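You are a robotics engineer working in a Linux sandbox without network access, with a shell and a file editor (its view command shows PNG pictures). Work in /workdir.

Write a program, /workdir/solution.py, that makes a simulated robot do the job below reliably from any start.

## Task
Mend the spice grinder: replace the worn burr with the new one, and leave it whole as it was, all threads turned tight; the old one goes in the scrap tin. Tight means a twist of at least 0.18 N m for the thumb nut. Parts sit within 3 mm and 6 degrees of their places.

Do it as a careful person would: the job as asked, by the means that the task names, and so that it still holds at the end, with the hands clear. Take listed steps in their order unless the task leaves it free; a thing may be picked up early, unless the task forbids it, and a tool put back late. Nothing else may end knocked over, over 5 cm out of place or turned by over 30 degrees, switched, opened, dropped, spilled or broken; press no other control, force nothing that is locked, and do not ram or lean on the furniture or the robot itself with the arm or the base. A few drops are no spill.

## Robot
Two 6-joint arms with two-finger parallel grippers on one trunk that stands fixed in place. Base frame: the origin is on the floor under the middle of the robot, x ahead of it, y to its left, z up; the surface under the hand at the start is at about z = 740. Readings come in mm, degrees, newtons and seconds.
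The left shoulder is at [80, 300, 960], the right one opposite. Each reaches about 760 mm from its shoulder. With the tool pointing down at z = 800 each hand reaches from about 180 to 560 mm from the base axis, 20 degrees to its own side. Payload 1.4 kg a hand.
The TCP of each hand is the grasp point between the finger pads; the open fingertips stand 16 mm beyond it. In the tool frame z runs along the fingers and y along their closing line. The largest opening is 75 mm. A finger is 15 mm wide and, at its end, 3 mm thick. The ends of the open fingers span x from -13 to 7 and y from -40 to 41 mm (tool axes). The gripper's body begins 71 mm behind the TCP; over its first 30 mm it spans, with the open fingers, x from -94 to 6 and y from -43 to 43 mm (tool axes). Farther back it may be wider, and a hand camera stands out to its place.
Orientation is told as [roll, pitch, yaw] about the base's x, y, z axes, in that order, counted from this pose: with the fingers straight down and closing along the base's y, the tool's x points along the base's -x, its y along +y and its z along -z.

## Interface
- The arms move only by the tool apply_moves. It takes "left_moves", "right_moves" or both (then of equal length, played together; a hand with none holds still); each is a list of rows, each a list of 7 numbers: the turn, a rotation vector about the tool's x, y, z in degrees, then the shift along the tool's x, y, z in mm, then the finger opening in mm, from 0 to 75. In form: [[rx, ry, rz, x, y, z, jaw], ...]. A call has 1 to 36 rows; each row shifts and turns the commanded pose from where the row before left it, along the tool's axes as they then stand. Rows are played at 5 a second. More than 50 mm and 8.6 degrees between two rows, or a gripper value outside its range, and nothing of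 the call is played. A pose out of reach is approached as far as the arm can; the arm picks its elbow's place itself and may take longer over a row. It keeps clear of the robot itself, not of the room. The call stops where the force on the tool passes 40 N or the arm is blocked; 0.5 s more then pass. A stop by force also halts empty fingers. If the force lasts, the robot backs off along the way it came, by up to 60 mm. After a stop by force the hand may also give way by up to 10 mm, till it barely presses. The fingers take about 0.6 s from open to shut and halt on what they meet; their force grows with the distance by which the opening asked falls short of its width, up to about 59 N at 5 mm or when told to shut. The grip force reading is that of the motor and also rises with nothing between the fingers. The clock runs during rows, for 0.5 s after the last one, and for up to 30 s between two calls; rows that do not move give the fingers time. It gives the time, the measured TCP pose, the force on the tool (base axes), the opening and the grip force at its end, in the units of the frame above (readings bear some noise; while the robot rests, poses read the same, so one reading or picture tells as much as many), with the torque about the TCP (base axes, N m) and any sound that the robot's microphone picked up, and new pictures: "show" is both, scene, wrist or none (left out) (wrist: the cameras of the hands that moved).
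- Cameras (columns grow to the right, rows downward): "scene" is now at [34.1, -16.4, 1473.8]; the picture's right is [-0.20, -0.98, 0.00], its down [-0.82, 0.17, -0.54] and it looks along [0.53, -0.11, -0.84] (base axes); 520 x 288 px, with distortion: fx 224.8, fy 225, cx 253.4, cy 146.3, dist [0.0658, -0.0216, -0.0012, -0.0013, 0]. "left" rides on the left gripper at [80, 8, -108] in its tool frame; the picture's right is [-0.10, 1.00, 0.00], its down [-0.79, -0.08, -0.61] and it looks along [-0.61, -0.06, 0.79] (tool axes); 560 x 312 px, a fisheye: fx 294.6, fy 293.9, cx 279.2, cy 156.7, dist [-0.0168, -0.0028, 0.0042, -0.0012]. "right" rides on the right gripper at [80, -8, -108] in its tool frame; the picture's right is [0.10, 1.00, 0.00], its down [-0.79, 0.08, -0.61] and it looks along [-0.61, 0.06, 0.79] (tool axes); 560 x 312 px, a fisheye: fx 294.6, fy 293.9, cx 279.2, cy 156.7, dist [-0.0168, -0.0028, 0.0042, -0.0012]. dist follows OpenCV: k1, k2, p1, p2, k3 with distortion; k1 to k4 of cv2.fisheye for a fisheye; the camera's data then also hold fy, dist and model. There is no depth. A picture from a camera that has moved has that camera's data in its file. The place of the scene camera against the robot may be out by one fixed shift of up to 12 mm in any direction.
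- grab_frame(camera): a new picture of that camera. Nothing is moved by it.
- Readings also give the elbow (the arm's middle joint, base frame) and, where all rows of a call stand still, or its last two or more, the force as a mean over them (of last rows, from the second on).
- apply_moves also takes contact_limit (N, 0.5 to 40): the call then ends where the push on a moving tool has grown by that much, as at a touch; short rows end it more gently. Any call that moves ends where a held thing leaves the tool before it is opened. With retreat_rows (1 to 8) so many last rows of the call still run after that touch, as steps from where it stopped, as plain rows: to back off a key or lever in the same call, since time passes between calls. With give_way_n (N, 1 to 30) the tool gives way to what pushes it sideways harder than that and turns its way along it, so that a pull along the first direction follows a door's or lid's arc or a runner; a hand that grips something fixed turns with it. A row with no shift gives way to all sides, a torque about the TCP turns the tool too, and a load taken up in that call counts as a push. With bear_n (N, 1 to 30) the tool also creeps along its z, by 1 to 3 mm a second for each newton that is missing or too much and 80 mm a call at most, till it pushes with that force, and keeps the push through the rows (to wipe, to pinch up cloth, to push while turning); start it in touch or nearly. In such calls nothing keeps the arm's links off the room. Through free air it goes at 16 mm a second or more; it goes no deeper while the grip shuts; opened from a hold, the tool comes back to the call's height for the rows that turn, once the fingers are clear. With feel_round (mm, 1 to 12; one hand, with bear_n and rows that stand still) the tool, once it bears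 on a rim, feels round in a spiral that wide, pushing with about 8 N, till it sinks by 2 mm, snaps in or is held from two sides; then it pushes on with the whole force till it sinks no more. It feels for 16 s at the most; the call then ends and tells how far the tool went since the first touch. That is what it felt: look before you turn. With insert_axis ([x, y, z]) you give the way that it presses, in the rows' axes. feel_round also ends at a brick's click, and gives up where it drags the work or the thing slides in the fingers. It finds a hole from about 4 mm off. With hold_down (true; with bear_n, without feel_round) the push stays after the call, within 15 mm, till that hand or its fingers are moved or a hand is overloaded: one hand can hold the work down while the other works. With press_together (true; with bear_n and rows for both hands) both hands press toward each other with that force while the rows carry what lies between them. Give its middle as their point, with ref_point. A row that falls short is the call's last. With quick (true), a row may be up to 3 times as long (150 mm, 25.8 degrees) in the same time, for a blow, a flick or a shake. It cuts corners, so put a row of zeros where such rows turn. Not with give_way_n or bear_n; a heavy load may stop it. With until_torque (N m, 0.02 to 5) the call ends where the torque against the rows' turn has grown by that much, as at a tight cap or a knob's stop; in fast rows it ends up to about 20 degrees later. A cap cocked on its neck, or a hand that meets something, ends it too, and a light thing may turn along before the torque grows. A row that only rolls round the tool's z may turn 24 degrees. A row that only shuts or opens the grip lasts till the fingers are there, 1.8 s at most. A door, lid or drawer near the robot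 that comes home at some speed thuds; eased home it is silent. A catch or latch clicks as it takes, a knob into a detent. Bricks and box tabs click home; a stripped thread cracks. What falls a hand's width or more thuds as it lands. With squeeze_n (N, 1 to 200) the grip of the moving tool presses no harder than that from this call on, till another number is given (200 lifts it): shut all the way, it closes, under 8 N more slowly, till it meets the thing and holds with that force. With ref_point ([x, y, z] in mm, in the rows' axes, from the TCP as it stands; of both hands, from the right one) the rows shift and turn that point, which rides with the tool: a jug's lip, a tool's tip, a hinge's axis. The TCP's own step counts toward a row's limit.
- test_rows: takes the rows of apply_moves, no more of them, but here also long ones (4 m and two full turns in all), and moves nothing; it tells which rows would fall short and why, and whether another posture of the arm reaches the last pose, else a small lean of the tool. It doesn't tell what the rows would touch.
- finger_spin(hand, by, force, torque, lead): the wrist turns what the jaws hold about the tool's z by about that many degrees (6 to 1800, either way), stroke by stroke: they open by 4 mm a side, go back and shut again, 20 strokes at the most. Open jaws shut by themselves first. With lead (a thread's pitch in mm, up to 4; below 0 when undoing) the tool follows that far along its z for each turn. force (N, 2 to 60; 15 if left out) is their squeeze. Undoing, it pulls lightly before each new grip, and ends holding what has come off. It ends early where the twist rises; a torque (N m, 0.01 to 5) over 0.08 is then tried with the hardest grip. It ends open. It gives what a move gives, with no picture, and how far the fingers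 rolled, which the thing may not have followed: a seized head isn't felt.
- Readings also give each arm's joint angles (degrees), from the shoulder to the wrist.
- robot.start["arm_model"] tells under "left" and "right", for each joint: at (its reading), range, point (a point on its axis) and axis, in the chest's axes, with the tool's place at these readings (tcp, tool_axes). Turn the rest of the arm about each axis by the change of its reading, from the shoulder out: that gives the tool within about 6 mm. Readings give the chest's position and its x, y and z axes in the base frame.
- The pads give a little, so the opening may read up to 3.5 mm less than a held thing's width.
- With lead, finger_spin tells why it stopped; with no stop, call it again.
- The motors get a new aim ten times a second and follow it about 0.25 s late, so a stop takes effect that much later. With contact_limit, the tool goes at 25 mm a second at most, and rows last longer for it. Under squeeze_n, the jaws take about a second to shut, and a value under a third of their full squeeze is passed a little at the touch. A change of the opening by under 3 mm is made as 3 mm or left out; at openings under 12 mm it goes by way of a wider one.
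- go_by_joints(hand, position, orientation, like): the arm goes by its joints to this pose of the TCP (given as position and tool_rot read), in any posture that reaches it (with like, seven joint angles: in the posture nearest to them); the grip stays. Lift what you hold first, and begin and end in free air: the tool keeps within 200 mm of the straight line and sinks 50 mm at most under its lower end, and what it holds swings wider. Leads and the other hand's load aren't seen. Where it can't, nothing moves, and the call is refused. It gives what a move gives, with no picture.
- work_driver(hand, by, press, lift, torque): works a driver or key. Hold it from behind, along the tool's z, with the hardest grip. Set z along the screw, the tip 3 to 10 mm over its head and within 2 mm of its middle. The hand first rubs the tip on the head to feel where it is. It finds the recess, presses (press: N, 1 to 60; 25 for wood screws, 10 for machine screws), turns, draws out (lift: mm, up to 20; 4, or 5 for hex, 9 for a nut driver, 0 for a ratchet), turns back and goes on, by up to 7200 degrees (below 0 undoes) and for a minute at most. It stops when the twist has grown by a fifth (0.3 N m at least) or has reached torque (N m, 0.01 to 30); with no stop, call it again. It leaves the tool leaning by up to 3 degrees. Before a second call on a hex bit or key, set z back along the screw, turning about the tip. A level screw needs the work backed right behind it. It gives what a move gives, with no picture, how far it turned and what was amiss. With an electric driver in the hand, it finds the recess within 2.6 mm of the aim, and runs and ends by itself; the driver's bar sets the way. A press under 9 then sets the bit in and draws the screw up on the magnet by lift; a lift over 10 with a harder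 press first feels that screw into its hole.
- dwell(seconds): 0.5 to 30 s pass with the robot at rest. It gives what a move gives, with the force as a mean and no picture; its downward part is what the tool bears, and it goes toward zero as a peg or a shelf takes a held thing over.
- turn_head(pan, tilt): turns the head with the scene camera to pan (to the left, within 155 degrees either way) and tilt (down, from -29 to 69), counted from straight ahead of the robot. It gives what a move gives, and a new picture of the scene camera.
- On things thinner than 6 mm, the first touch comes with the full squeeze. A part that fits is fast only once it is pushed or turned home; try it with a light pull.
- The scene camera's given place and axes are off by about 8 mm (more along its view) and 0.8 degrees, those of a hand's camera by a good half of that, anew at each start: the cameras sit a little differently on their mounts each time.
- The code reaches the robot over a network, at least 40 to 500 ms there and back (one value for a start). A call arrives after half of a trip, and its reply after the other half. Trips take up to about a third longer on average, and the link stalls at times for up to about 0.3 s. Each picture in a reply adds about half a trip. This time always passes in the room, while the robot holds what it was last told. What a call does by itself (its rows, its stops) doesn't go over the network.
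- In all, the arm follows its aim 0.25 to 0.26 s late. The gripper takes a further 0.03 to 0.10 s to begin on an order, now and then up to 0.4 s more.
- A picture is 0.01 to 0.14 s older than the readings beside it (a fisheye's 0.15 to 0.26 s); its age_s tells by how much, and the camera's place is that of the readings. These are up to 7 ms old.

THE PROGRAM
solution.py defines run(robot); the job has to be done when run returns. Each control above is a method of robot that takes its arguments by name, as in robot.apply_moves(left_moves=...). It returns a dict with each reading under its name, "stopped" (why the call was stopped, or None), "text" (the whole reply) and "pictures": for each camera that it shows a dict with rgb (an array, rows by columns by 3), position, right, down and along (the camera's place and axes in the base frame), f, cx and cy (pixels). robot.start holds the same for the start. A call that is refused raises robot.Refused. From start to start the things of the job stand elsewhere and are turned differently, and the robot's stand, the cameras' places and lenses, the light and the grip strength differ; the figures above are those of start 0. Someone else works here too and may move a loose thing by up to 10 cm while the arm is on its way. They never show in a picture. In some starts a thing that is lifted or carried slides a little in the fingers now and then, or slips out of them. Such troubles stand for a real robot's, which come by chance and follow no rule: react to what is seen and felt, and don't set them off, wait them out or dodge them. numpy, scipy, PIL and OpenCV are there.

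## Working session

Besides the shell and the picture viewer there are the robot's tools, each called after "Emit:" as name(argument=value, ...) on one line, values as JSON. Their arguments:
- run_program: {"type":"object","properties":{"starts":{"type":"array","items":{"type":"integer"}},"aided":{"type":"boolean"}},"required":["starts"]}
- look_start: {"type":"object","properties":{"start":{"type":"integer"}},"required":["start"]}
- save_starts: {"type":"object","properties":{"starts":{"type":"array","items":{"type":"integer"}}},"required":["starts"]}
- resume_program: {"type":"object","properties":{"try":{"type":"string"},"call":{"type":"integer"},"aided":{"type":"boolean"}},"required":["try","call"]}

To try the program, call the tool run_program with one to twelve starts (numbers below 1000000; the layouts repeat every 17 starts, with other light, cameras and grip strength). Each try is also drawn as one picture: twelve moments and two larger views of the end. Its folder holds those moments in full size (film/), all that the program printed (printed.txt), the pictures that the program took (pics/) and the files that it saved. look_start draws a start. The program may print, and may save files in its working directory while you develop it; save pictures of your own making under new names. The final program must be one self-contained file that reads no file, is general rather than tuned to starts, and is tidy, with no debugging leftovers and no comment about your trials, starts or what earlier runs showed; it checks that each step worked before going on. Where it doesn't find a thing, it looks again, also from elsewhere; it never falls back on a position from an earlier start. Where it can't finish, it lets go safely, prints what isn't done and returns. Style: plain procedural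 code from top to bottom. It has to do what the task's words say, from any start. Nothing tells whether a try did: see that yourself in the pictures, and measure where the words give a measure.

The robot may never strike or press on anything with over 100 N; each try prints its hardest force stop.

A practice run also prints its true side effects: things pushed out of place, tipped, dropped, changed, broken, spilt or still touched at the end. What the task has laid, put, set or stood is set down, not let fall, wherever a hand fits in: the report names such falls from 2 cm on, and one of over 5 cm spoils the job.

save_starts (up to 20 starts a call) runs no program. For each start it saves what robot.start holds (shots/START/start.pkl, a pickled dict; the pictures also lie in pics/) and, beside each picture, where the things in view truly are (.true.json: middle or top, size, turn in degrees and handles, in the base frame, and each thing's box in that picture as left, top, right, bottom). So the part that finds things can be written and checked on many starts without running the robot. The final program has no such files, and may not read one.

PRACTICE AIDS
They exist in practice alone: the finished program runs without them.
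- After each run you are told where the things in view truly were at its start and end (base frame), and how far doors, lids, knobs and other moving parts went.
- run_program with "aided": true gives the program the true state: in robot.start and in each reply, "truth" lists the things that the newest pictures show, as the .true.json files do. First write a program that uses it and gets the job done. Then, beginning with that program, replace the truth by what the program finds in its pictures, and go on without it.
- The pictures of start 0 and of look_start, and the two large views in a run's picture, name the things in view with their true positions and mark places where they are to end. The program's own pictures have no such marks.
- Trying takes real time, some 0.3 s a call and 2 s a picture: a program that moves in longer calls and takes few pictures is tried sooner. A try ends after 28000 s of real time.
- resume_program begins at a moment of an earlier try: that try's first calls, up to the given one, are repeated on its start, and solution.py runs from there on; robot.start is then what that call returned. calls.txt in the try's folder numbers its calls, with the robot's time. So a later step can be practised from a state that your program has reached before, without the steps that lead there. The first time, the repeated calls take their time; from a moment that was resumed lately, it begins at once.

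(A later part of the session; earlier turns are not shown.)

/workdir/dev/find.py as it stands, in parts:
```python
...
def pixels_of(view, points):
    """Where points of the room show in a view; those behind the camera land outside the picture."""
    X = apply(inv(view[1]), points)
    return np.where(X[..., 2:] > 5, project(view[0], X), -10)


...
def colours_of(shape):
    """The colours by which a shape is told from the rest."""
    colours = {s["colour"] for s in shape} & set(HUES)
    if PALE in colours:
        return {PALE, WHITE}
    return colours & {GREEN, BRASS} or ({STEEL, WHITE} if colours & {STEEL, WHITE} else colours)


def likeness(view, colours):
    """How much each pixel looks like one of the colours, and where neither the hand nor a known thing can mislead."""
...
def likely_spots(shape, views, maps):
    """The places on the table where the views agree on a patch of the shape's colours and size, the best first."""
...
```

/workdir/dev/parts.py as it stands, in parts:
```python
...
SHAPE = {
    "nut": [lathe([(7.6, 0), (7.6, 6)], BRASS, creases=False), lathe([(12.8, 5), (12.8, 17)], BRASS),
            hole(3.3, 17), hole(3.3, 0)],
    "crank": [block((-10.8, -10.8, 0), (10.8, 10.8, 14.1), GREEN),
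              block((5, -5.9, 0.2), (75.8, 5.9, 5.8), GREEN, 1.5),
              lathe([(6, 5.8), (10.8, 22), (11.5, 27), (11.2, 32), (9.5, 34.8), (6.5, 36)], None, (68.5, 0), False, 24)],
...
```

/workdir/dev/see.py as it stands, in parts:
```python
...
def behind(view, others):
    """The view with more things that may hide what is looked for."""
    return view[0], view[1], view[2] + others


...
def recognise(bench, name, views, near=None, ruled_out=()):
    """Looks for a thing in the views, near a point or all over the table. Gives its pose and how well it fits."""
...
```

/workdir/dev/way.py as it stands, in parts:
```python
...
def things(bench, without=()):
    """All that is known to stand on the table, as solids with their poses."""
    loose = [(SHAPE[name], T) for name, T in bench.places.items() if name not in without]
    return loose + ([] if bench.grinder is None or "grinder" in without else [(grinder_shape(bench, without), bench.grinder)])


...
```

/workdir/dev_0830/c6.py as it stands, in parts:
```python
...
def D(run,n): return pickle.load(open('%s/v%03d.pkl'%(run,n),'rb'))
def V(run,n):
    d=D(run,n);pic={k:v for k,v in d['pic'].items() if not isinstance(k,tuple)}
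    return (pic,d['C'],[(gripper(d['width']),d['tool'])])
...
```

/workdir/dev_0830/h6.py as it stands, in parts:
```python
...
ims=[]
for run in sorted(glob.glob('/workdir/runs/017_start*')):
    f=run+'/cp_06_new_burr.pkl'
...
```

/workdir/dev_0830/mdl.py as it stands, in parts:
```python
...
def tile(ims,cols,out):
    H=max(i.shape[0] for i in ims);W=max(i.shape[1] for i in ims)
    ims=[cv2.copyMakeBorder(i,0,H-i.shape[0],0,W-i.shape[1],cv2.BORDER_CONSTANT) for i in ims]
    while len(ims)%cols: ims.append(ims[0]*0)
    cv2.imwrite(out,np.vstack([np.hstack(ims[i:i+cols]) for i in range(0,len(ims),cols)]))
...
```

```bash
cd /workdir/runs; awk '/===== 05/{p=1} p' 018_start37/log.txt | grep -v "try \|travel" | cut -c1-200 | head -40; cat ../dev/c6.py ../dev/h4.py ../dev/mos.py; awk '/===== 05/{p=1} p' 018_start37/log.txt | grep -A14 "recognise ring 0.47\|recognise ring 0.44" | sed -n 15,70p | cut -c1-150
```

```text
===== 05 worn burr t 675.4 view 87 bias [-0.18 -0.16 -0.05 -0.16 -0.17  0.08]
CHECKPOINT 05_worn_burr call 319
  recognise ring 0.46 [ 688.45 -185.04  769.35] [ 0.01  0.03 -1.  ] 0
  recognise ring 0.44 [ 680.98 -142.64  764.27] [-0.02  1.   -0.01] -269
  recognise ring 0.47 [641.77 156.12 768.8 ] [ 0.82  0.58 -0.01] 35
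  recognise ring 0.4 [ 666.84 -224.3   764.77] [ 0.53  0.85 -0.03] 58
  recognise ring 0.47 [667.41 -78.05 763.88] [-0.29  0.96  0.02] -253
  recognise ring 0.39 [ 588.89 -178.49  836.17] [-0.45  0.89 -0.04] -243
  recognise ring 0.37 [ 577.83 -181.1   840.37] [-0.2   0.98 -0.04] -259
  recognise ring 0.44 [ 557.   -182.21  833.92] [ 1.   -0.04  0.02] -2
  recognise ring 0.36 [ 559.41 -146.7   836.73] [ 0.95 -0.31 -0.08] -18
  recognise ring 0.44 [ 557.   -182.21  833.92] [ 1.   -0.04  0.02] -2
  recognise ring 0.38 [ 559.83 -145.7   836.11] [ 0.94 -0.33 -0.04] -19
  recognise ring 0.44 [ 557.   -182.21  833.92] [ 1.   -0.04  0.02] -2
  recognise ring 0.36 [ 571.02 -136.02  832.51] [ 0.31 -0.95  0.05] -72
TROUBLE 835.2 ('not to be found: ring',)
  recognise ring 0.46 [ 690.62 -186.37  768.2 ] [-0.01  0.02 -1.  ] 0
  recognise ring 0.48 [ 638.36 -133.26  761.67] [ 0.98 -0.18  0.  ] -10
  recognise ring 0.48 [ 638.36 -133.26  761.67] [ 0.98 -0.18  0.  ] -10
  recognise ring 0.4 [ 552.87 -154.12  837.63] [ 0.8   0.61 -0.02] 37
  recognise ring 0.32 [ 594.97 -194.6   833.46] [ 0.46  0.89 -0.05] 63
  recognise ring 0.4 [ 552.87 -154.12  837.63] [ 0.8   0.61 -0.02] 37
  recognise ring 0.32 [ 595.26 -191.76  835.41] [ 0.49  0.87 -0.03] 61
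  recognise ring 0.4 [ 552.87 -154.12  837.63] [ 0.8   0.61 -0.02] 37
  recognise ring 0.32 [ 598.44 -193.74  831.23] [ 0.46  0.89 -0.02] 62
  recognise ring 0.42 [ 600.43 -161.68  835.96] [-0.54 -0.84  0.01] -123
  recognise ring 0.34 [ 583.4  -131.5   835.99] [-0.02 -1.    0.02] -91
  recognise ring 0.42 [ 600.43 -161.68  835.96] [-0.54 -0.84  0.01] -123
  recognise ring 0.32 [ 581.44 -131.9   831.72] [ 0.23 -0.97  0.1 ] -77
  recognise ring 0.42 [ 600.43 -161.68  835.96] [-0.54 -0.84  0.01] -123
  recognise ring 0.33 [ 580.63 -131.73  831.85] [ 0.23 -0.97  0.1 ] -77
TROUBLE 1041.1 ('not to be found: ring',)
  recognise ring 0.55 [671.43 -57.24 763.86] [-0.12  0.99 -0.03] -263
  recognise ring 0.46 [ 689.47 -185.87  768.4 ] [ 0.01  0.04 -1.  ] 0
  recognise ring 0.47 [ 636.79 -127.58  761.73] [ 1.   -0.08  0.03] -5
  recognise ring 0.43 [ 591.53 -175.04  835.21] [-0.44  0.9   0.02] -244
  recognise ring 0.34 [ 568.99 -129.47  836.48] [-0. -1.  0.] -90
  recognise ring 0.43 [ 591.53 -175.04  835.21] [-0.44  0.9   0.02] -244
  recognise ring 0.36 [ 577.96 -182.64  841.11] [-0.03  1.   -0.06] -268
  recognise ring 0.43 [ 591.53 -175.04  835.21] [-0.44  0.9   0.02] -244
import sys,glob,pickle,time,os,re
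from see import *
import mdl
def D(run,n): return pickle.load(open('%s/v%03d.pkl'%(run,n),'rb'))
def V(run,n):
    d=D(run,n);pic={k:v for k,v in d['pic'].items() if not isinstance(k,tuple)}
    return (pic,d['C'],[(gripper(d['width']),d['tool'])])
if __name__=='__main__':
  for s,p in ((1,(416,-468,758)),(4,(499,-491,762)),(6,(491,-509,759)),(8,(601,-538,762)),(12,(411,-564,752)),(14,(559,-442,762))):
    run='/workdir/runs/015_start%d'%s;out=[]
    for n in range(4,110):
        if not os.path.exists('%s/v%03d.pkl'%(run,n)): break
        d=D(run,n);r=np.linalg.norm(d['tool'][:3,3]-p)
        if r<130: out.append((n,int(r),int(d['t'])))
    print(s,out)
from h3 import *
run=sys.argv[1];name=sys.argv[2];ns=[int(a) for a in sys.argv[3:]]
s,th,bench=case(run);views=[V(run,n) for n in ns]
if name=='new burr': bench.places['board']=recognise(bench,'board',views)[0]
views=[behind(v,things(bench,[name])) for v in views]
maps=[likeness(v,colours_of(SHAPE[name])) for v in views]
print([p[:2] for p in likely_spots(SHAPE[name],views,maps)[:8]],th['new burr']['centre'],th['spares board']['centre'])
ims=[]
for v,(like,clear) in zip(views,maps):
    ims+=[v[0]['rgb'][::-1,::-1,::-1],np.dstack([like*255,like*255,np.where(clear,like*255,90)]).astype(np.uint8)[::-1,::-1]]
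mdl.tile([np.ascontiguousarray(i) for i in ims],4 if len(ns)>2 else 2,'/tmp/a.png')
import sys,cv2,numpy as np
# usage: mos.py out cols scale files...
out=sys.argv[1];cols=int(sys.argv[2]);sc=float(sys.argv[3])
ims=[]
for f in sys.argv[4:]:
    im=cv2.imread(f)
    if im is None: continue
    if f.endswith(('_left.png','_right.png')): im=im[::-1,::-1]
    im=cv2.resize(im,None,fx=sc,fy=sc,interpolation=cv2.INTER_CUBIC)
    cv2.putText(im,f.split('/')[-1][:-4],(3,14),cv2.FONT_HERSHEY_SIMPLEX,.5,(0,255,255),1)
    ims.append(im)
H=max(i.shape[0] for i in ims);W=max(i.shape[1] for i in ims)
ims=[cv2.copyMakeBorder(i,0,H-i.shape[0],0,W-i.shape[1],cv2.BORDER_CONSTANT) for i in ims]
while len(ims)%cols: ims.append(ims[0]*0)
cv2.imwrite(out,np.vstack([np.hstack(ims[i:i+cols]) for i in range(0,len(ims),cols)]))
    try 0.44 -> share 0.16 all 0.32 [ 747.67 -239.36  764.62] [ 0.34  0.94 -0.01]
    try 0.43 -> share 0.23 all 0.34 [ 557.13 -161.65  833.97] [0.43 0.9  0.01]
    try 0.41 -> share 0.27 all 0.38 [ 549.75 -160.37  834.08] [0.73 0.68 0.01]
    try 0.40 -> share 0.18 all 0.33 [ 762.12 -238.39  763.12] [-0.09  1.    0.01]
    try 0.39 -> share 0.17 all 0.33 [ 728.77 -244.71  763.  ] [-0.28  0.96  0.02]
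    try 0.39 -> share 0.27 all 0.40 [ 666.84 -224.3   764.77] [ 0.53  0.85 -0.03]
    try 0.38 -> share 0.22 all 0.33 [ 551.57 -153.3   836.74] [ 0.92  0.4  -0.01]
    try 0.37 -> share 0.27 all 0.38 [ 684.94 -227.61  762.31] [-0.07  1.    0.02]
  recognise ring 0.4 [ 666.84 -224.3   764.77] [ 0.53  0.85 -0.03] 58
    try 0.56 -> share 0.20 all 0.34 [675.5  -73.19 763.04] [-0.59  0.81  0.02]
--
  recognise ring 0.47 [667.41 -78.05 763.88] [-0.29  0.96  0.02] -253
    try 0.44 -> share 0.16 all 0.32 [ 747.67 -239.36  764.62] [ 0.34  0.94 -0.01]
    try 0.43 -> share 0.23 all 0.34 [ 557.13 -161.65  833.97] [0.43 0.9  0.01]
    try 0.41 -> share 0.27 all 0.38 [ 549.75 -160.37  834.08] [0.73 0.68 0.01]
    try 0.40 -> share 0.18 all 0.33 [ 762.12 -238.39  763.12] [-0.09  1.    0.01]
    try 0.39 -> share 0.17 all 0.33 [ 728.77 -244.71  763.  ] [-0.28  0.96  0.02]
    try 0.38 -> share 0.39 all 0.39 [ 588.89 -178.49  836.17] [-0.45  0.89 -0.04]
    try 0.38 -> share 0.25 all 0.30 [ 582.11 -170.15  837.04] [-0.45  0.9  -0.01]
    try 0.38 -> share 0.22 all 0.33 [ 551.57 -153.3   836.74] [ 0.92  0.4  -0.01]
  recognise ring 0.39 [ 588.89 -178.49  836.17] [-0.45  0.89 -0.04] -243
  travel 20 890 0 [ 496.8  -124.45  890.62] 1 10 1
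  travel 20 968 0 [ 527.26 -242.72  890.62] 5 14 5
  travel 20 927 0 [ 490.51 -189.13  890.62] 3 7 3
    try 0.16 -> share 0.22 all 0.33 [ 570.01 -184.41  830.6 ] [-0.02  1.    0.07]
    try 0.14 -> share 0.26 all 0.37 [ 577.83 -181.1   840.37] [-0.2   0.98 -0.04]
--
  recognise ring 0.44 [ 557.   -182.21  833.92] [ 1.   -0.04  0.02] -2
  travel 20 974 0 [ 509.55 -150.84  894.15] 1 18 5
  travel 20 949 0 [ 529.65 -238.55  894.15] 4 14 4
  travel 20 954 0 [ 528.   -192.77  904.15] 4 7 4
    try 0.13 -> share 0.21 all 0.32 [ 565.92 -138.41  833.66] [ 0.7  -0.72  0.04]
    try 0.13 -> share 0.27 all 0.35 [ 558.31 -153.36  833.22] [ 0.98  0.22 -0.  ]
    try 0.13 -> share 0.21 all 0.33 [ 557.43 -155.69  833.89] [ 1.   -0.02  0.05]
    try 0.13 -> share 0.22 all 0.30 [ 572.36 -136.87  835.22] [ 0.23 -0.97  0.03]
    try 0.12 -> share 0.26 all 0.31 [ 614.25 -144.55  832.7 ] [-1.   -0.08  0.02]
    try 0.12 -> share 0.20 all 0.30 [ 565.43 -136.12  835.4 ] [ 0.58 -0.82 -0.04]
    try 0.12 -> share 0.21 all 0.27 [ 605.02 -185.08  832.45] [-0.57  0.82  0.04]
    try 0.12 -> share 0.26 all 0.36 [ 559.41 -146.7   836.73] [ 0.95 -0.31 -0.08]
  recognise ring 0.36 [ 559.41 -146.7   836.73] [ 0.95 -0.31 -0.08] -18
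    try 0.35 -> share 0.28 all 0.40 [ 572.02 -166.56  835.73] [ 0.86 -0.51 -0.03]
    try 0.32 -> share 0.32 all 0.44 [ 557.   -182.21  833.92] [ 1.   -0.04  0.02]
--
  recognise ring 0.44 [ 557.   -182.21  833.92] [ 1.   -0.04  0.02] -2
  travel 20 954 0 [ 509.55 -150.84  894.15] 4 7 4
  travel 20 973 0 [ 529.65 -238.55  894.15] 5 14 5
  travel 20 954 0 [ 528.   -192.77  904.15] 4 7 4
    try 0.15 -> share 0.22 all 0.33 [ 568.74 -134.65  836.08] [ 0.5  -0.86  0.02]
    try 0.14 -> share 0.26 all 0.35 [ 570.84 -135.53  833.22] [ 0.29 -0.96  0.04]
    try 0.14 -> share 0.26 all 0.37 [ 559.69 -142.52  835.11] [ 0.88 -0.47  0.02]
    try 0.14 -> share 0.27 all 0.38 [ 559.83 -145.7   836.11] [ 0.94 -0.33 -0.04]
    try 0.14 -> share 0.22 all 0.33 [ 559.3  -137.39  834.86] [ 0.8  -0.6   0.02]
    try 0.13 -> share 0.22 all 0.29 [ 604.22 -184.99  833.54] [-0.54  0.84  0.01]
    try 0.13 -> share 0.21 all 0.29 [ 608.31 -149.18  836.03] [-0.97 -0.23  0.01]
    try 0.12 -> share 0.20 all 0.29 [ 610.81 -145.    834.54] [-0.99 -0.13 -0.05]
  recognise ring 0.38 [ 559.83 -145.7   836.11] [ 0.94 -0.33 -0.04] -19
```

```bash
cd /workdir/runs/018_start37; python3 ../../dev/mos.py /tmp/a.png 3 1 v08[6-9]_right.png v09[0-7]_right.png; cat ../../dev/h3.py | head -40
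```

```text
from h1 import *
import find,see,dbg
L=[]
find.log=lambda *a:L.append(' '.join(map(str,a)));see.log=lambda *a:None;dbg.draws=lambda *a:None
def sets(run):
    out=[];cur=[]
    for n in range(8,60):
        if not os.path.exists('%s/v%03d.pkl'%(run,n)): break
        d=D(run,n);T=d['tool'];r=np.linalg.norm(T[:2,3]-[60,-300])
        if T[2,3]>974 and T[2,2]<-.95 and min(abs(r-x) for x in(310,250,350))<6: cur.append(n)
        else:
            if len(cur)>2: out.append(cur)
            cur=[]
    return out
def case(run):
    s=int(run.split('start')[-1]);th=lay(s)
    bench=SimpleNamespace(grinder=frame([*th['thumb nut']['centre'][:2],740],turn('z',th['thumb nut']['yaw'])),fitted=["worn burr","ring","hopper","crank","nut"],places={},lost=[])
    return s,th,bench
if __name__=='__main__':
  runs=sorted(glob.glob('/workdir/runs/01[57]_start*'));only=[a for a in sys.argv[1:] if a.isdigit()]
  for run in runs:
    s,th,bench=case(run)
    if only and str(s) not in only: continue
    for ns in sets(run)[:3 if s in(20,24,27) else 1]:
        views=[V(run,n) for n in ns[:5]];bench.places={};line='%d %s'%(s,ns[:5]);t=time.time()
        for name,true in (('tin','scrap tin'),('board','spares board'),('new burr','new burr')):
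            L.clear();T,fit=recognise(bench,name,views);bench.places[name]=T
            line+=' | %s %.2f err %.0f'%(name,fit,np.linalg.norm(middle(name,T)[:2]-th[true]['centre'][:2]))
            if 'v' in sys.argv: print('\n'.join(L))
        print(line,'%.0fs'%(time.time()-t),flush=True)
```

View /tmp/a.png

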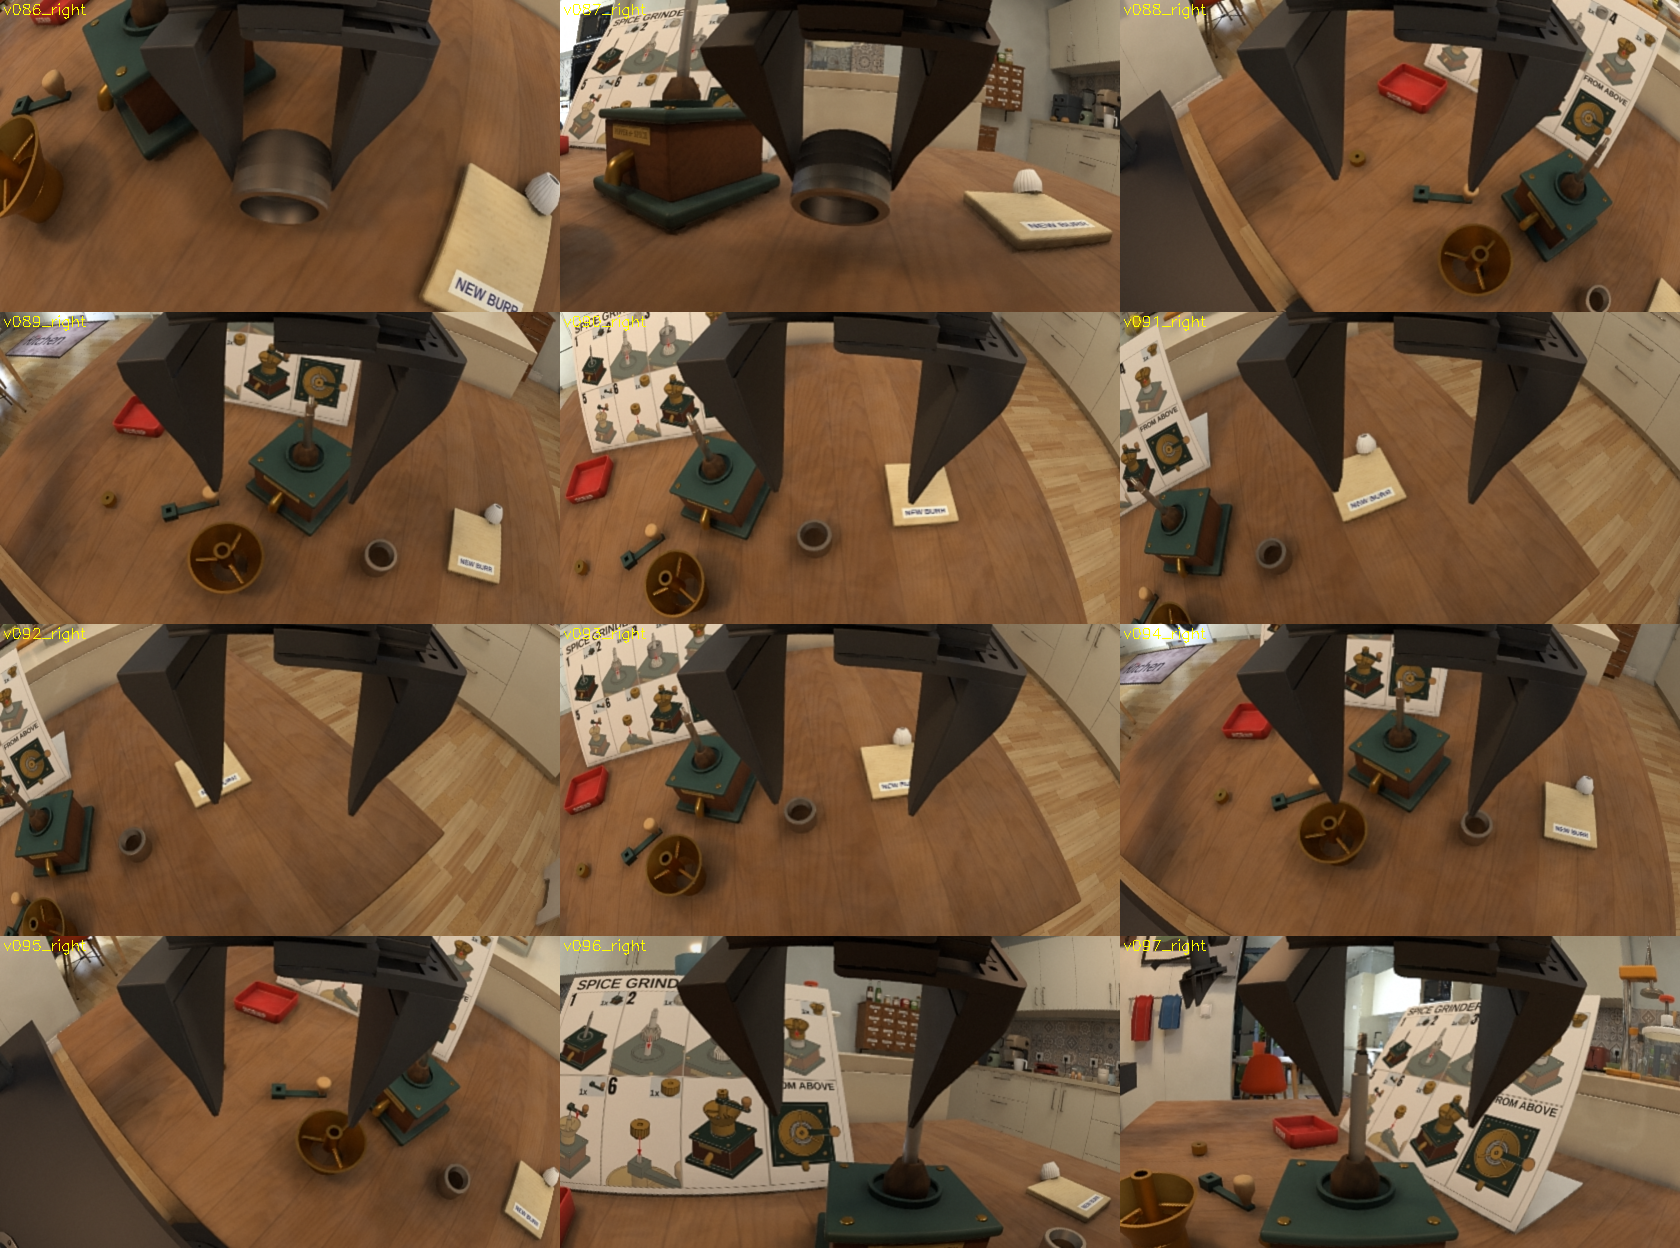

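```bash
cd /workdir/dev; cat > k1.py <<'EOF'
from c6 import *
import find,see,dbg
L=[]
find.log=lambda *a:L.append(' '.join(map(str,a)));see.log=find.log;dbg.draws=lambda *a:None;dbg.draw=lambda *a:None
def load(run,cp):
    n,NN,arm,(bench,)=pickle.load(open(glob.glob(run+'/cp_%s*.pkl'%cp)[0],'rb'));return arm,bench
if __name__=='__main__':
    run='/workdir/runs/018_start%s'%sys.argv[1];arm,bench=load(run,sys.argv[2]);name=sys.argv[3]
    bench.places.pop(name,None)
    views=[V(run,int(n)) for n in sys.argv[4:]]
    vs=[behind(v,things(bench,[name])) for v in views]
    maps=[likeness(v,colours_of(SHAPE[name])) for v in vs]
    print([tuple(p[:2]) for p in likely_spots(SHAPE[name],vs,maps)[:14]])
    ims=[]
    for v,(like,clear) in zip(vs,maps):
        ims+=[v[0]['rgb'][::-1,::-1,::-1],np.dstack([like*255,like*255,np.where(clear,like*255,90)]).astype(np.uint8)[::-1,::-1]]
    mdl.tile([np.ascontiguousarray(i) for i in ims],2,'/tmp/a.png')
    t=time.time();recognise(bench,name,views);print('\n'.join(L),time.time()-t)
EOF
python3 k1.py 37 05 ring 88 89 90 91 | sed 's/np.float64//g'
```

```text
[((685.0), (-205.0)), ((675.0), (-105.0)), ((665.0), (-25.0)), ((670.0), (-140.0)), ((660.0), (170.0)), ((660.0), (105.0)), ((455.0), (-325.0)), ((220.0), (180.0)), ((775.0), (40.0)), ((470.0), (-475.0)), ((720.0), (-720.0)), ((365.0), (-730.0)), ((775.0), (280.0)), ((750.0), (-85.0))]
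    try 0.54 -> share 0.26 all 0.40 [ 696.25 -141.12  763.43] [-0.37  0.93 -0.03]
    try 0.49 -> share 0.26 all 0.39 [ 692.2  -143.26  761.37] [-0.33  0.94  0.01]
    try 0.47 -> share 0.26 all 0.39 [ 699.84 -141.27  759.68] [-0.56  0.83  0.04]
    try 0.45 -> share 0.27 all 0.41 [ 701.5  -129.87  761.95] [-0.85  0.53  0.05]
    try 0.42 -> share 0.28 all 0.41 [ 647.35 -117.5   765.38] [ 0.94 -0.34 -0.02]
    try 0.40 -> share 0.34 all 0.46 [ 688.45 -185.04  769.35] [ 0.01  0.03 -1.  ]
    try 0.39 -> share 0.27 all 0.43 [ 657.3  -100.02  763.41] [ 0.76 -0.65 -0.01]
    try 0.39 -> share 0.30 all 0.41 [ 673.48 -143.91  764.17] [0.17 0.98 0.01]
  recognise ring 0.46 [ 688.45 -185.04  769.35] [ 0.01  0.03 -1.  ] 0 4.546501159667969
```

View /tmp/a.png

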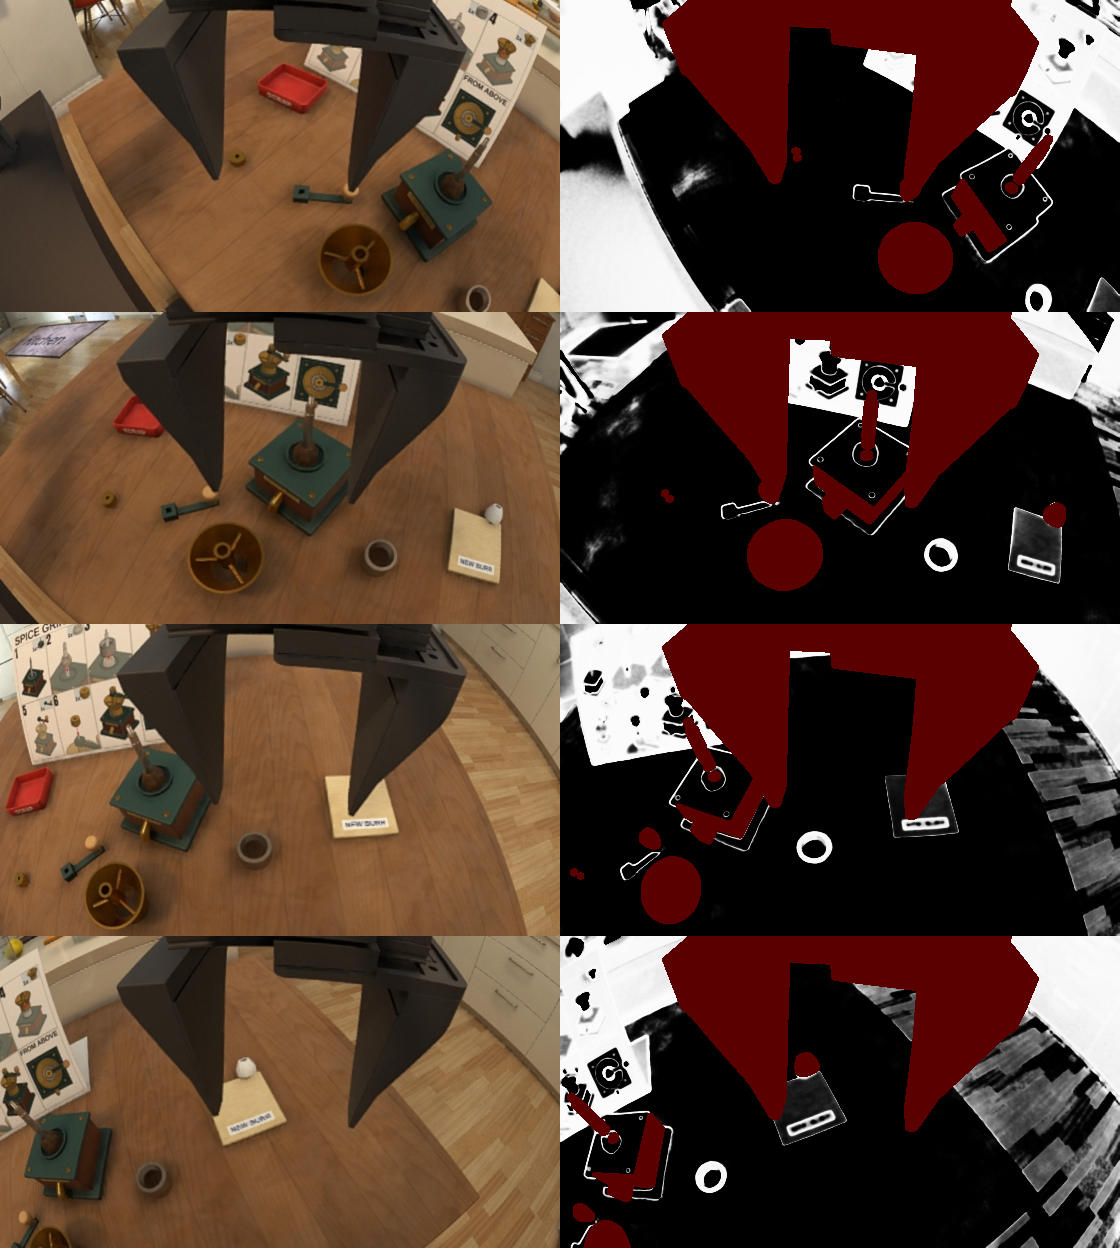

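```bash
cd /workdir/runs/018_start37; cat > /tmp/cr.py <<'EOF'
import sys,cv2,numpy as np
# out cols scale x0 y0 w h files (upright coordinates)
out=sys.argv[1];cols=int(sys.argv[2]);sc=float(sys.argv[3]);x,y,w,h=map(int,sys.argv[4:8]);ims=[]
for f in sys.argv[8:]:
    im=cv2.imread(f)[::-1,::-1][y:y+h,x:x+w];im=cv2.resize(im,None,fx=sc,fy=sc,interpolation=cv2.INTER_CUBIC)
    im=(255*(im/255.)**0.7).astype(np.uint8)
    cv2.putText(im,f.split('start')[-1][:-10],(3,14),cv2.FONT_HERSHEY_SIMPLEX,.5,(0,255,255),1);ims.append(im)
while len(ims)%cols: ims.append(ims[0]*0)
cv2.imwrite(out,np.vstack([np.hstack(ims[i:i+cols]) for i in range(0,len(ims),cols)]))
EOF
cp /tmp/cr.py ../../dev/cr.py; python3 /tmp/cr.py /tmp/a.png 4 2.2 190 90 190 170 v060_right.png v061_right.png v066_right.png v067_right.png v068_right.png v069_right.png v070_right.png v071_right.png v080_right.png v081_right.png v086_right.png v087_right.png; python3 - <<'EOF'
import pickle
for n in (60,66,71,86,89):
    d=pickle.load(open('v%03d.pkl'%n,'rb'))
    print(n,[x for x in (d['truth'] or []) if 'ring' in x['name']])
EOF
tail -30 printed.txt | cut -c1-300
```

```text
60 [{'name': 'grinding ring', 'centre': [527.0, -193.0, 827.0], 'size': [46.0, 46.0, 30.0], 'yaw': -111.0, 'tilt': 0, 'foot_top_z': [812.0, 842.0]}]
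66 [{'name': 'grinding ring', 'centre': [459.0, -331.0, 763.0], 'size': [46.0, 46.0, 30.0], 'yaw': -65.0, 'tilt': 90, 'foot_top_z': [733.0, 793.0]}]
71 [{'name': 'grinding ring', 'centre': [459.0, -331.0, 763.0], 'size': [46.0, 46.0, 30.0], 'yaw': -65.0, 'tilt': 90, 'foot_top_z': [733.0, 793.0]}]
86 [{'name': 'grinding ring', 'centre': [467.0, -333.0, 793.0], 'size': [46.0, 46.0, 30.0], 'yaw': -63.0, 'tilt': 92, 'foot_top_z': [761.0, 825.0]}]
89 [{'name': 'grinding ring', 'centre': [443.0, -325.0, 755.0], 'size': [46.0, 46.0, 30.0], 'yaw': -150.0, 'tilt': 0, 'foot_top_z': [740.0, 770.0]}]
ring: the arm was stopped (stopped in row 11 (right hand): the held thing left the tool; the commanded pose is now the measured one)
ring: the arm was stopped (stopped in row 9 (right hand): the held thing left the tool; the commanded pose is now the measured one)
worn burr: not to be found: ring
worn burr: not to be found: ring
worn burr: not to be found: ring
worn burr: not to be found: ring
worn burr: not to be found: ring
worn burr: not to be found: ring
worn burr: not to be found: ring
Not done: put the worn burr in the tin; fit the new burr; fit the ring; fit the hopper; fit the crank; turn the nut tight; set the crank straight
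```

View /tmp/a.png

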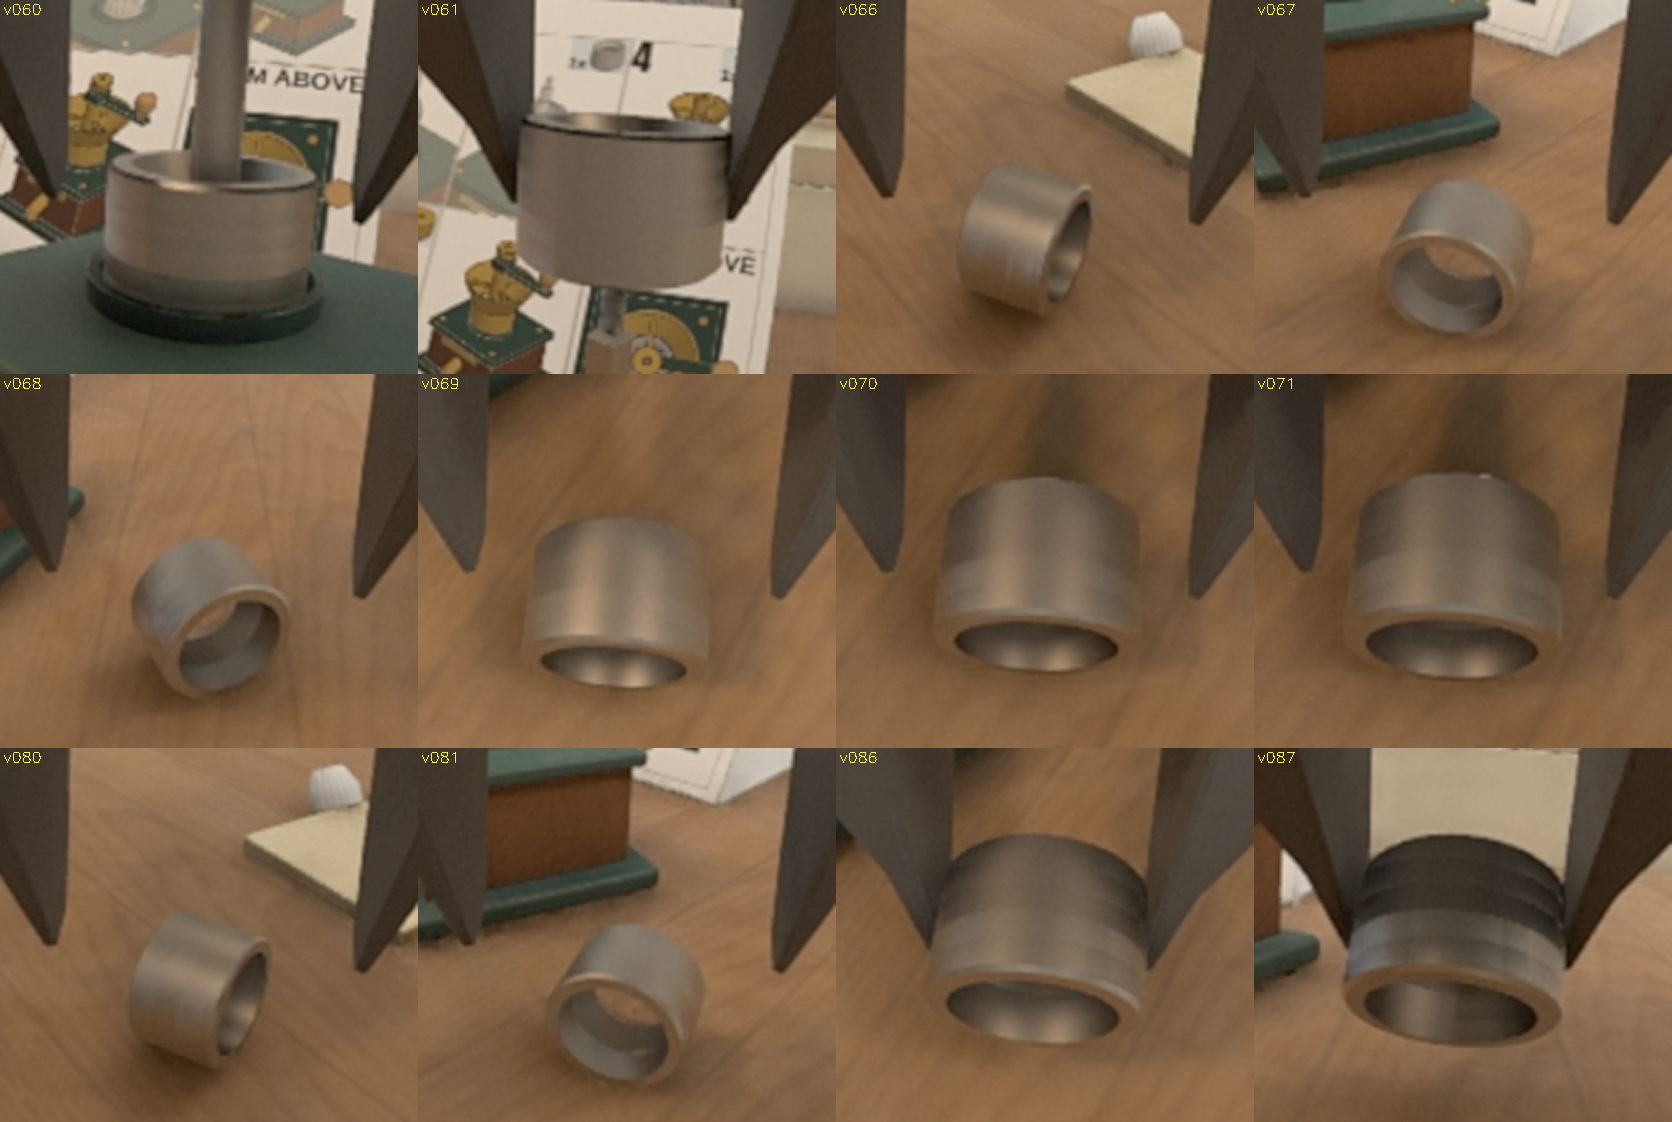

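```bash
cd /workdir/runs; cat > /tmp/rr.py <<'EOF'
import sys,glob,pickle
sys.path.insert(0,'/workdir/dev')
from c6 import *
ims=[]
def crop(run,n,c):
    v=V(run,n);uv=pixels_of(v,np.array(c,float));dist=np.linalg.norm(v[1][:3,3]-c);h=int(295*36/dist)
    x,y=uv.astype(int);im=v[0]['rgb'][max(y-h,0):y+h,max(x-h,0):x+h][::-1,::-1,::-1]
    if im.shape[0]!=2*h or im.shape[1]!=2*h: return None
    im=cv2.resize(im,(330,330),interpolation=cv2.INTER_CUBIC);im=(255*(im/255.)**0.7).astype(np.uint8)
    cv2.putText(im,'%s %d'%(run[-7:],n),(3,14),cv2.FONT_HERSHEY_SIMPLEX,.5,(0,255,255),1);return im
for n in (67,68,81,82):
    ims.append(crop('018_start37',n,(459,-331,763) if n<75 else (465,-330,762)))
ims.append(crop('018_start37',90,(443,-325,755)))
for run in sorted(glob.glob('018_start*')+glob.glob('017_start*')):
    got=0
    for f in sorted(glob.glob(run+'/v*.pkl'))[50:130]:
        n=int(f[-7:-4]);d=D(run,n)
        for x in d['truth'] or []:
            if x['name']=='grinding ring' and x['centre'][2]<760 and x['tilt']==0:
                e=d['C'][:3,3]-x['centre'];r=np.linalg.norm(e)
                if r<210 and e[2]/r>0.68 and got<1:
                    im=crop(run,n,x['centre'])
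                    if im is not None: ims.append(im);got+=1
    if len(ims)>=15: break
mdl.tile([np.ascontiguousarray(i) for i in ims if i is not None],5,'/tmp/a.png')
EOF
python3 /tmp/rr.py
```

```text
(no output)
```

View /tmp/a.png

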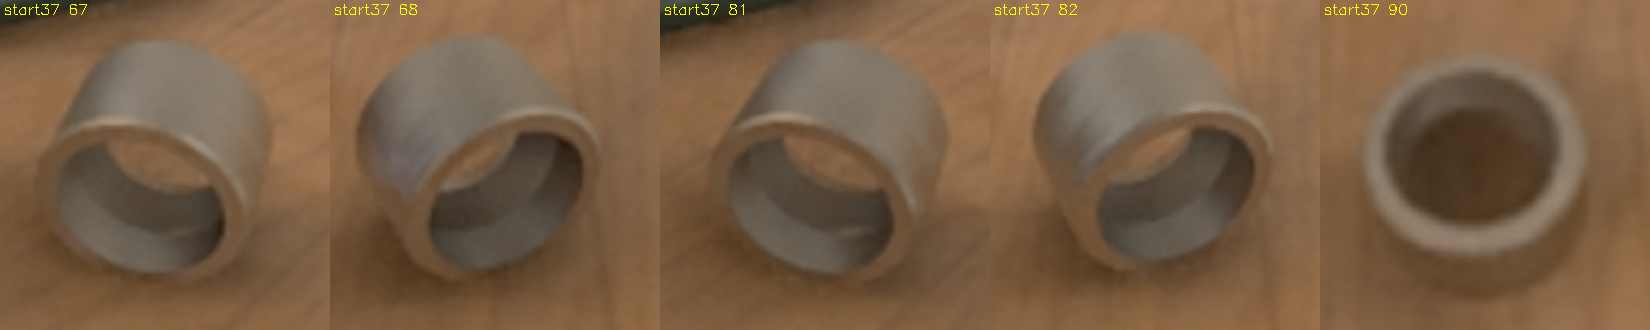

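```bash
cd /workdir/runs; awk '/===== 10/{p=1} p' 018_start39/log.txt | grep -v "try " | cut -c1-220 | head -48
```

```text
===== 10 nut t 864.2 view 110 bias [-0.32  0.08 -0.32 -0.44  0.09 -0.43]
CHECKPOINT 10_nut call 414
  choose nut cost 0 pitch 30 side 0 0 22 lean 30
  travel 20 954 0 [358.71 105.97 794.67] 2 9 10
  part nut 111 0.59 [-1.28 -0.1  -1.34  0.18 -0.13 -0.04]
  part nut 112 0.6 [ 0.05  0.21  0.09  0.1  -0.01  0.1 ]
  settle 1 [-0.29 -0.25 -0.45]
  part nut 113 0.59 [-2.23  1.11  0.45  0.07 -0.08  0.05]
879.6 gripped w 24.8 32.5 F [-0.6, -1.57, 3.08] T [-0.07, -0.01, 0.0]  base [472, -165, 828] y-109 t0 | nut [362, 105, 749] y-3 t1
  lift [ 1.   -1.   -3.41 -0.31  0.04  0.08]
  lift [-0.8  -3.31 -4.23 -0.93  0.41 -0.47]
  grip 114 0.63 [-0.18  0.    0.11 -0.17 -0.05  0.08] w 24.8
  travel 20 956 0 [ 476.11 -165.73  952.74] 10 9 2
  grip 115 0.74 [-0.06  0.23  0.03 -0.04 -0.02  0.02] w 24.8
  grinder 115 0.59 [-0.55 -2.32  0.53 -0.09 -0.12 -0.02]
  hover [ 1.46 -1.82 12.6  -0.15  0.09 -0.48]
  settle 5 [ 1.17  0.24 -0.13]
  grip 116 0.68 [-0.13  0.09  0.2  -0.06 -0.06  0.04] w 24.8
  grinder 116 0.63 [-1.88 -1.42  0.83 -0.17  0.16 -0.13]
  hover [ 1.79 -0.77 -0.54 -0.15 -0.51  0.37]
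  settle 5 [-0.31  0.11  0.43]
  grip 117 0.71 [-0.15 -0.04  0.17 -0.05 -0.02  0.04] w 24.8
  grinder 117 0.63 [-2.04 -0.52  0.69 -0.03  0.13 -0.16]
  hover [ 0.17 -0.31  0.5   0.1   0.08  0.55]
  grip 118 0.68 [ 0.01  0.07  0.01 -0.05 -0.07  0.04] w 24.8
  grinder 118 0.67 [-2.38 -0.85  0.59  0.02  0.3  -0.06]
  sink 1 5.5 [ 1.26  0.42  1.84 -0.23 -0.62 75.52] [ 0.98 -0.46  1.97]
909.6 down w 24.8 32.7 F [0.98, -0.46, 1.97] T [-0.01, 0.09, 0.09]  base [472, -165, 828] y-109 t0 | nut [478, -167, 923] y-39 t1
  grinder 119 0.72 [-2.04 -0.04  0.85 -0.    0.15 -0.01]
  on shaft nut 0.25 [  0.23   0.69 -14.7   -1.08   1.01  -0.4 ]
TROUBLE 917.5 ('the nut is not on the shaft', 'nut')
  travel 20 980 0 [ 297.47 -100.74  980.  ] 1 12 1
  travel 20 977 0 [ 359.44 -219.77  980.  ] 1 7 1
  travel 20 979 0 [ 365.29 -353.83 1010.  ] 1 7 1
  travel 20 1010 0 [ 322.89 -464.27 1010.  ] 1 6 1
  recognise nut 0.4 [ 713.51 -261.79  753.13] [0.22 0.98 0.01] 77
  recognise nut 0.36 [ 660.88 -267.    752.39] [0.23 0.97 0.  ] 77
  recognise nut 0.36 [737.61 -24.18 753.19] [-0.88  0.47  0.01] -208
  travel 20 1010 0 [ 251.51 -460.7  1010.  ] 1 4 1
  travel 20 1010 0 [ 301.48 -364.7  1010.  ] 1 7 1
  travel 20 1010 0 [ 306.2  -256.59 1010.  ] 1 7 1
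  travel 20 1010 0 [ 264.79 -156.61 1010.  ] 1 7 1
  recognise nut 0.43 [ 776.53 -129.03  751.87] [-0.9   0.44 -0.  ] -206
  recognise nut 0.4 [ 730.86 -247.67  752.8 ] [ 0.31 -0.95 -0.01] -72
  recognise nut 0.29 [ 659.62 -261.22  753.23] [ 0.06 -1.    0.01] -86
  travel 20 980 0 [294.2 -39.9 980. ] 1 6 1
  travel 20 980 0 [ 369.03 -135.68  980.  ] 1 5 1
  travel 20 976 0 [ 408.67 -269.5   980.  ] 1 6 1
```

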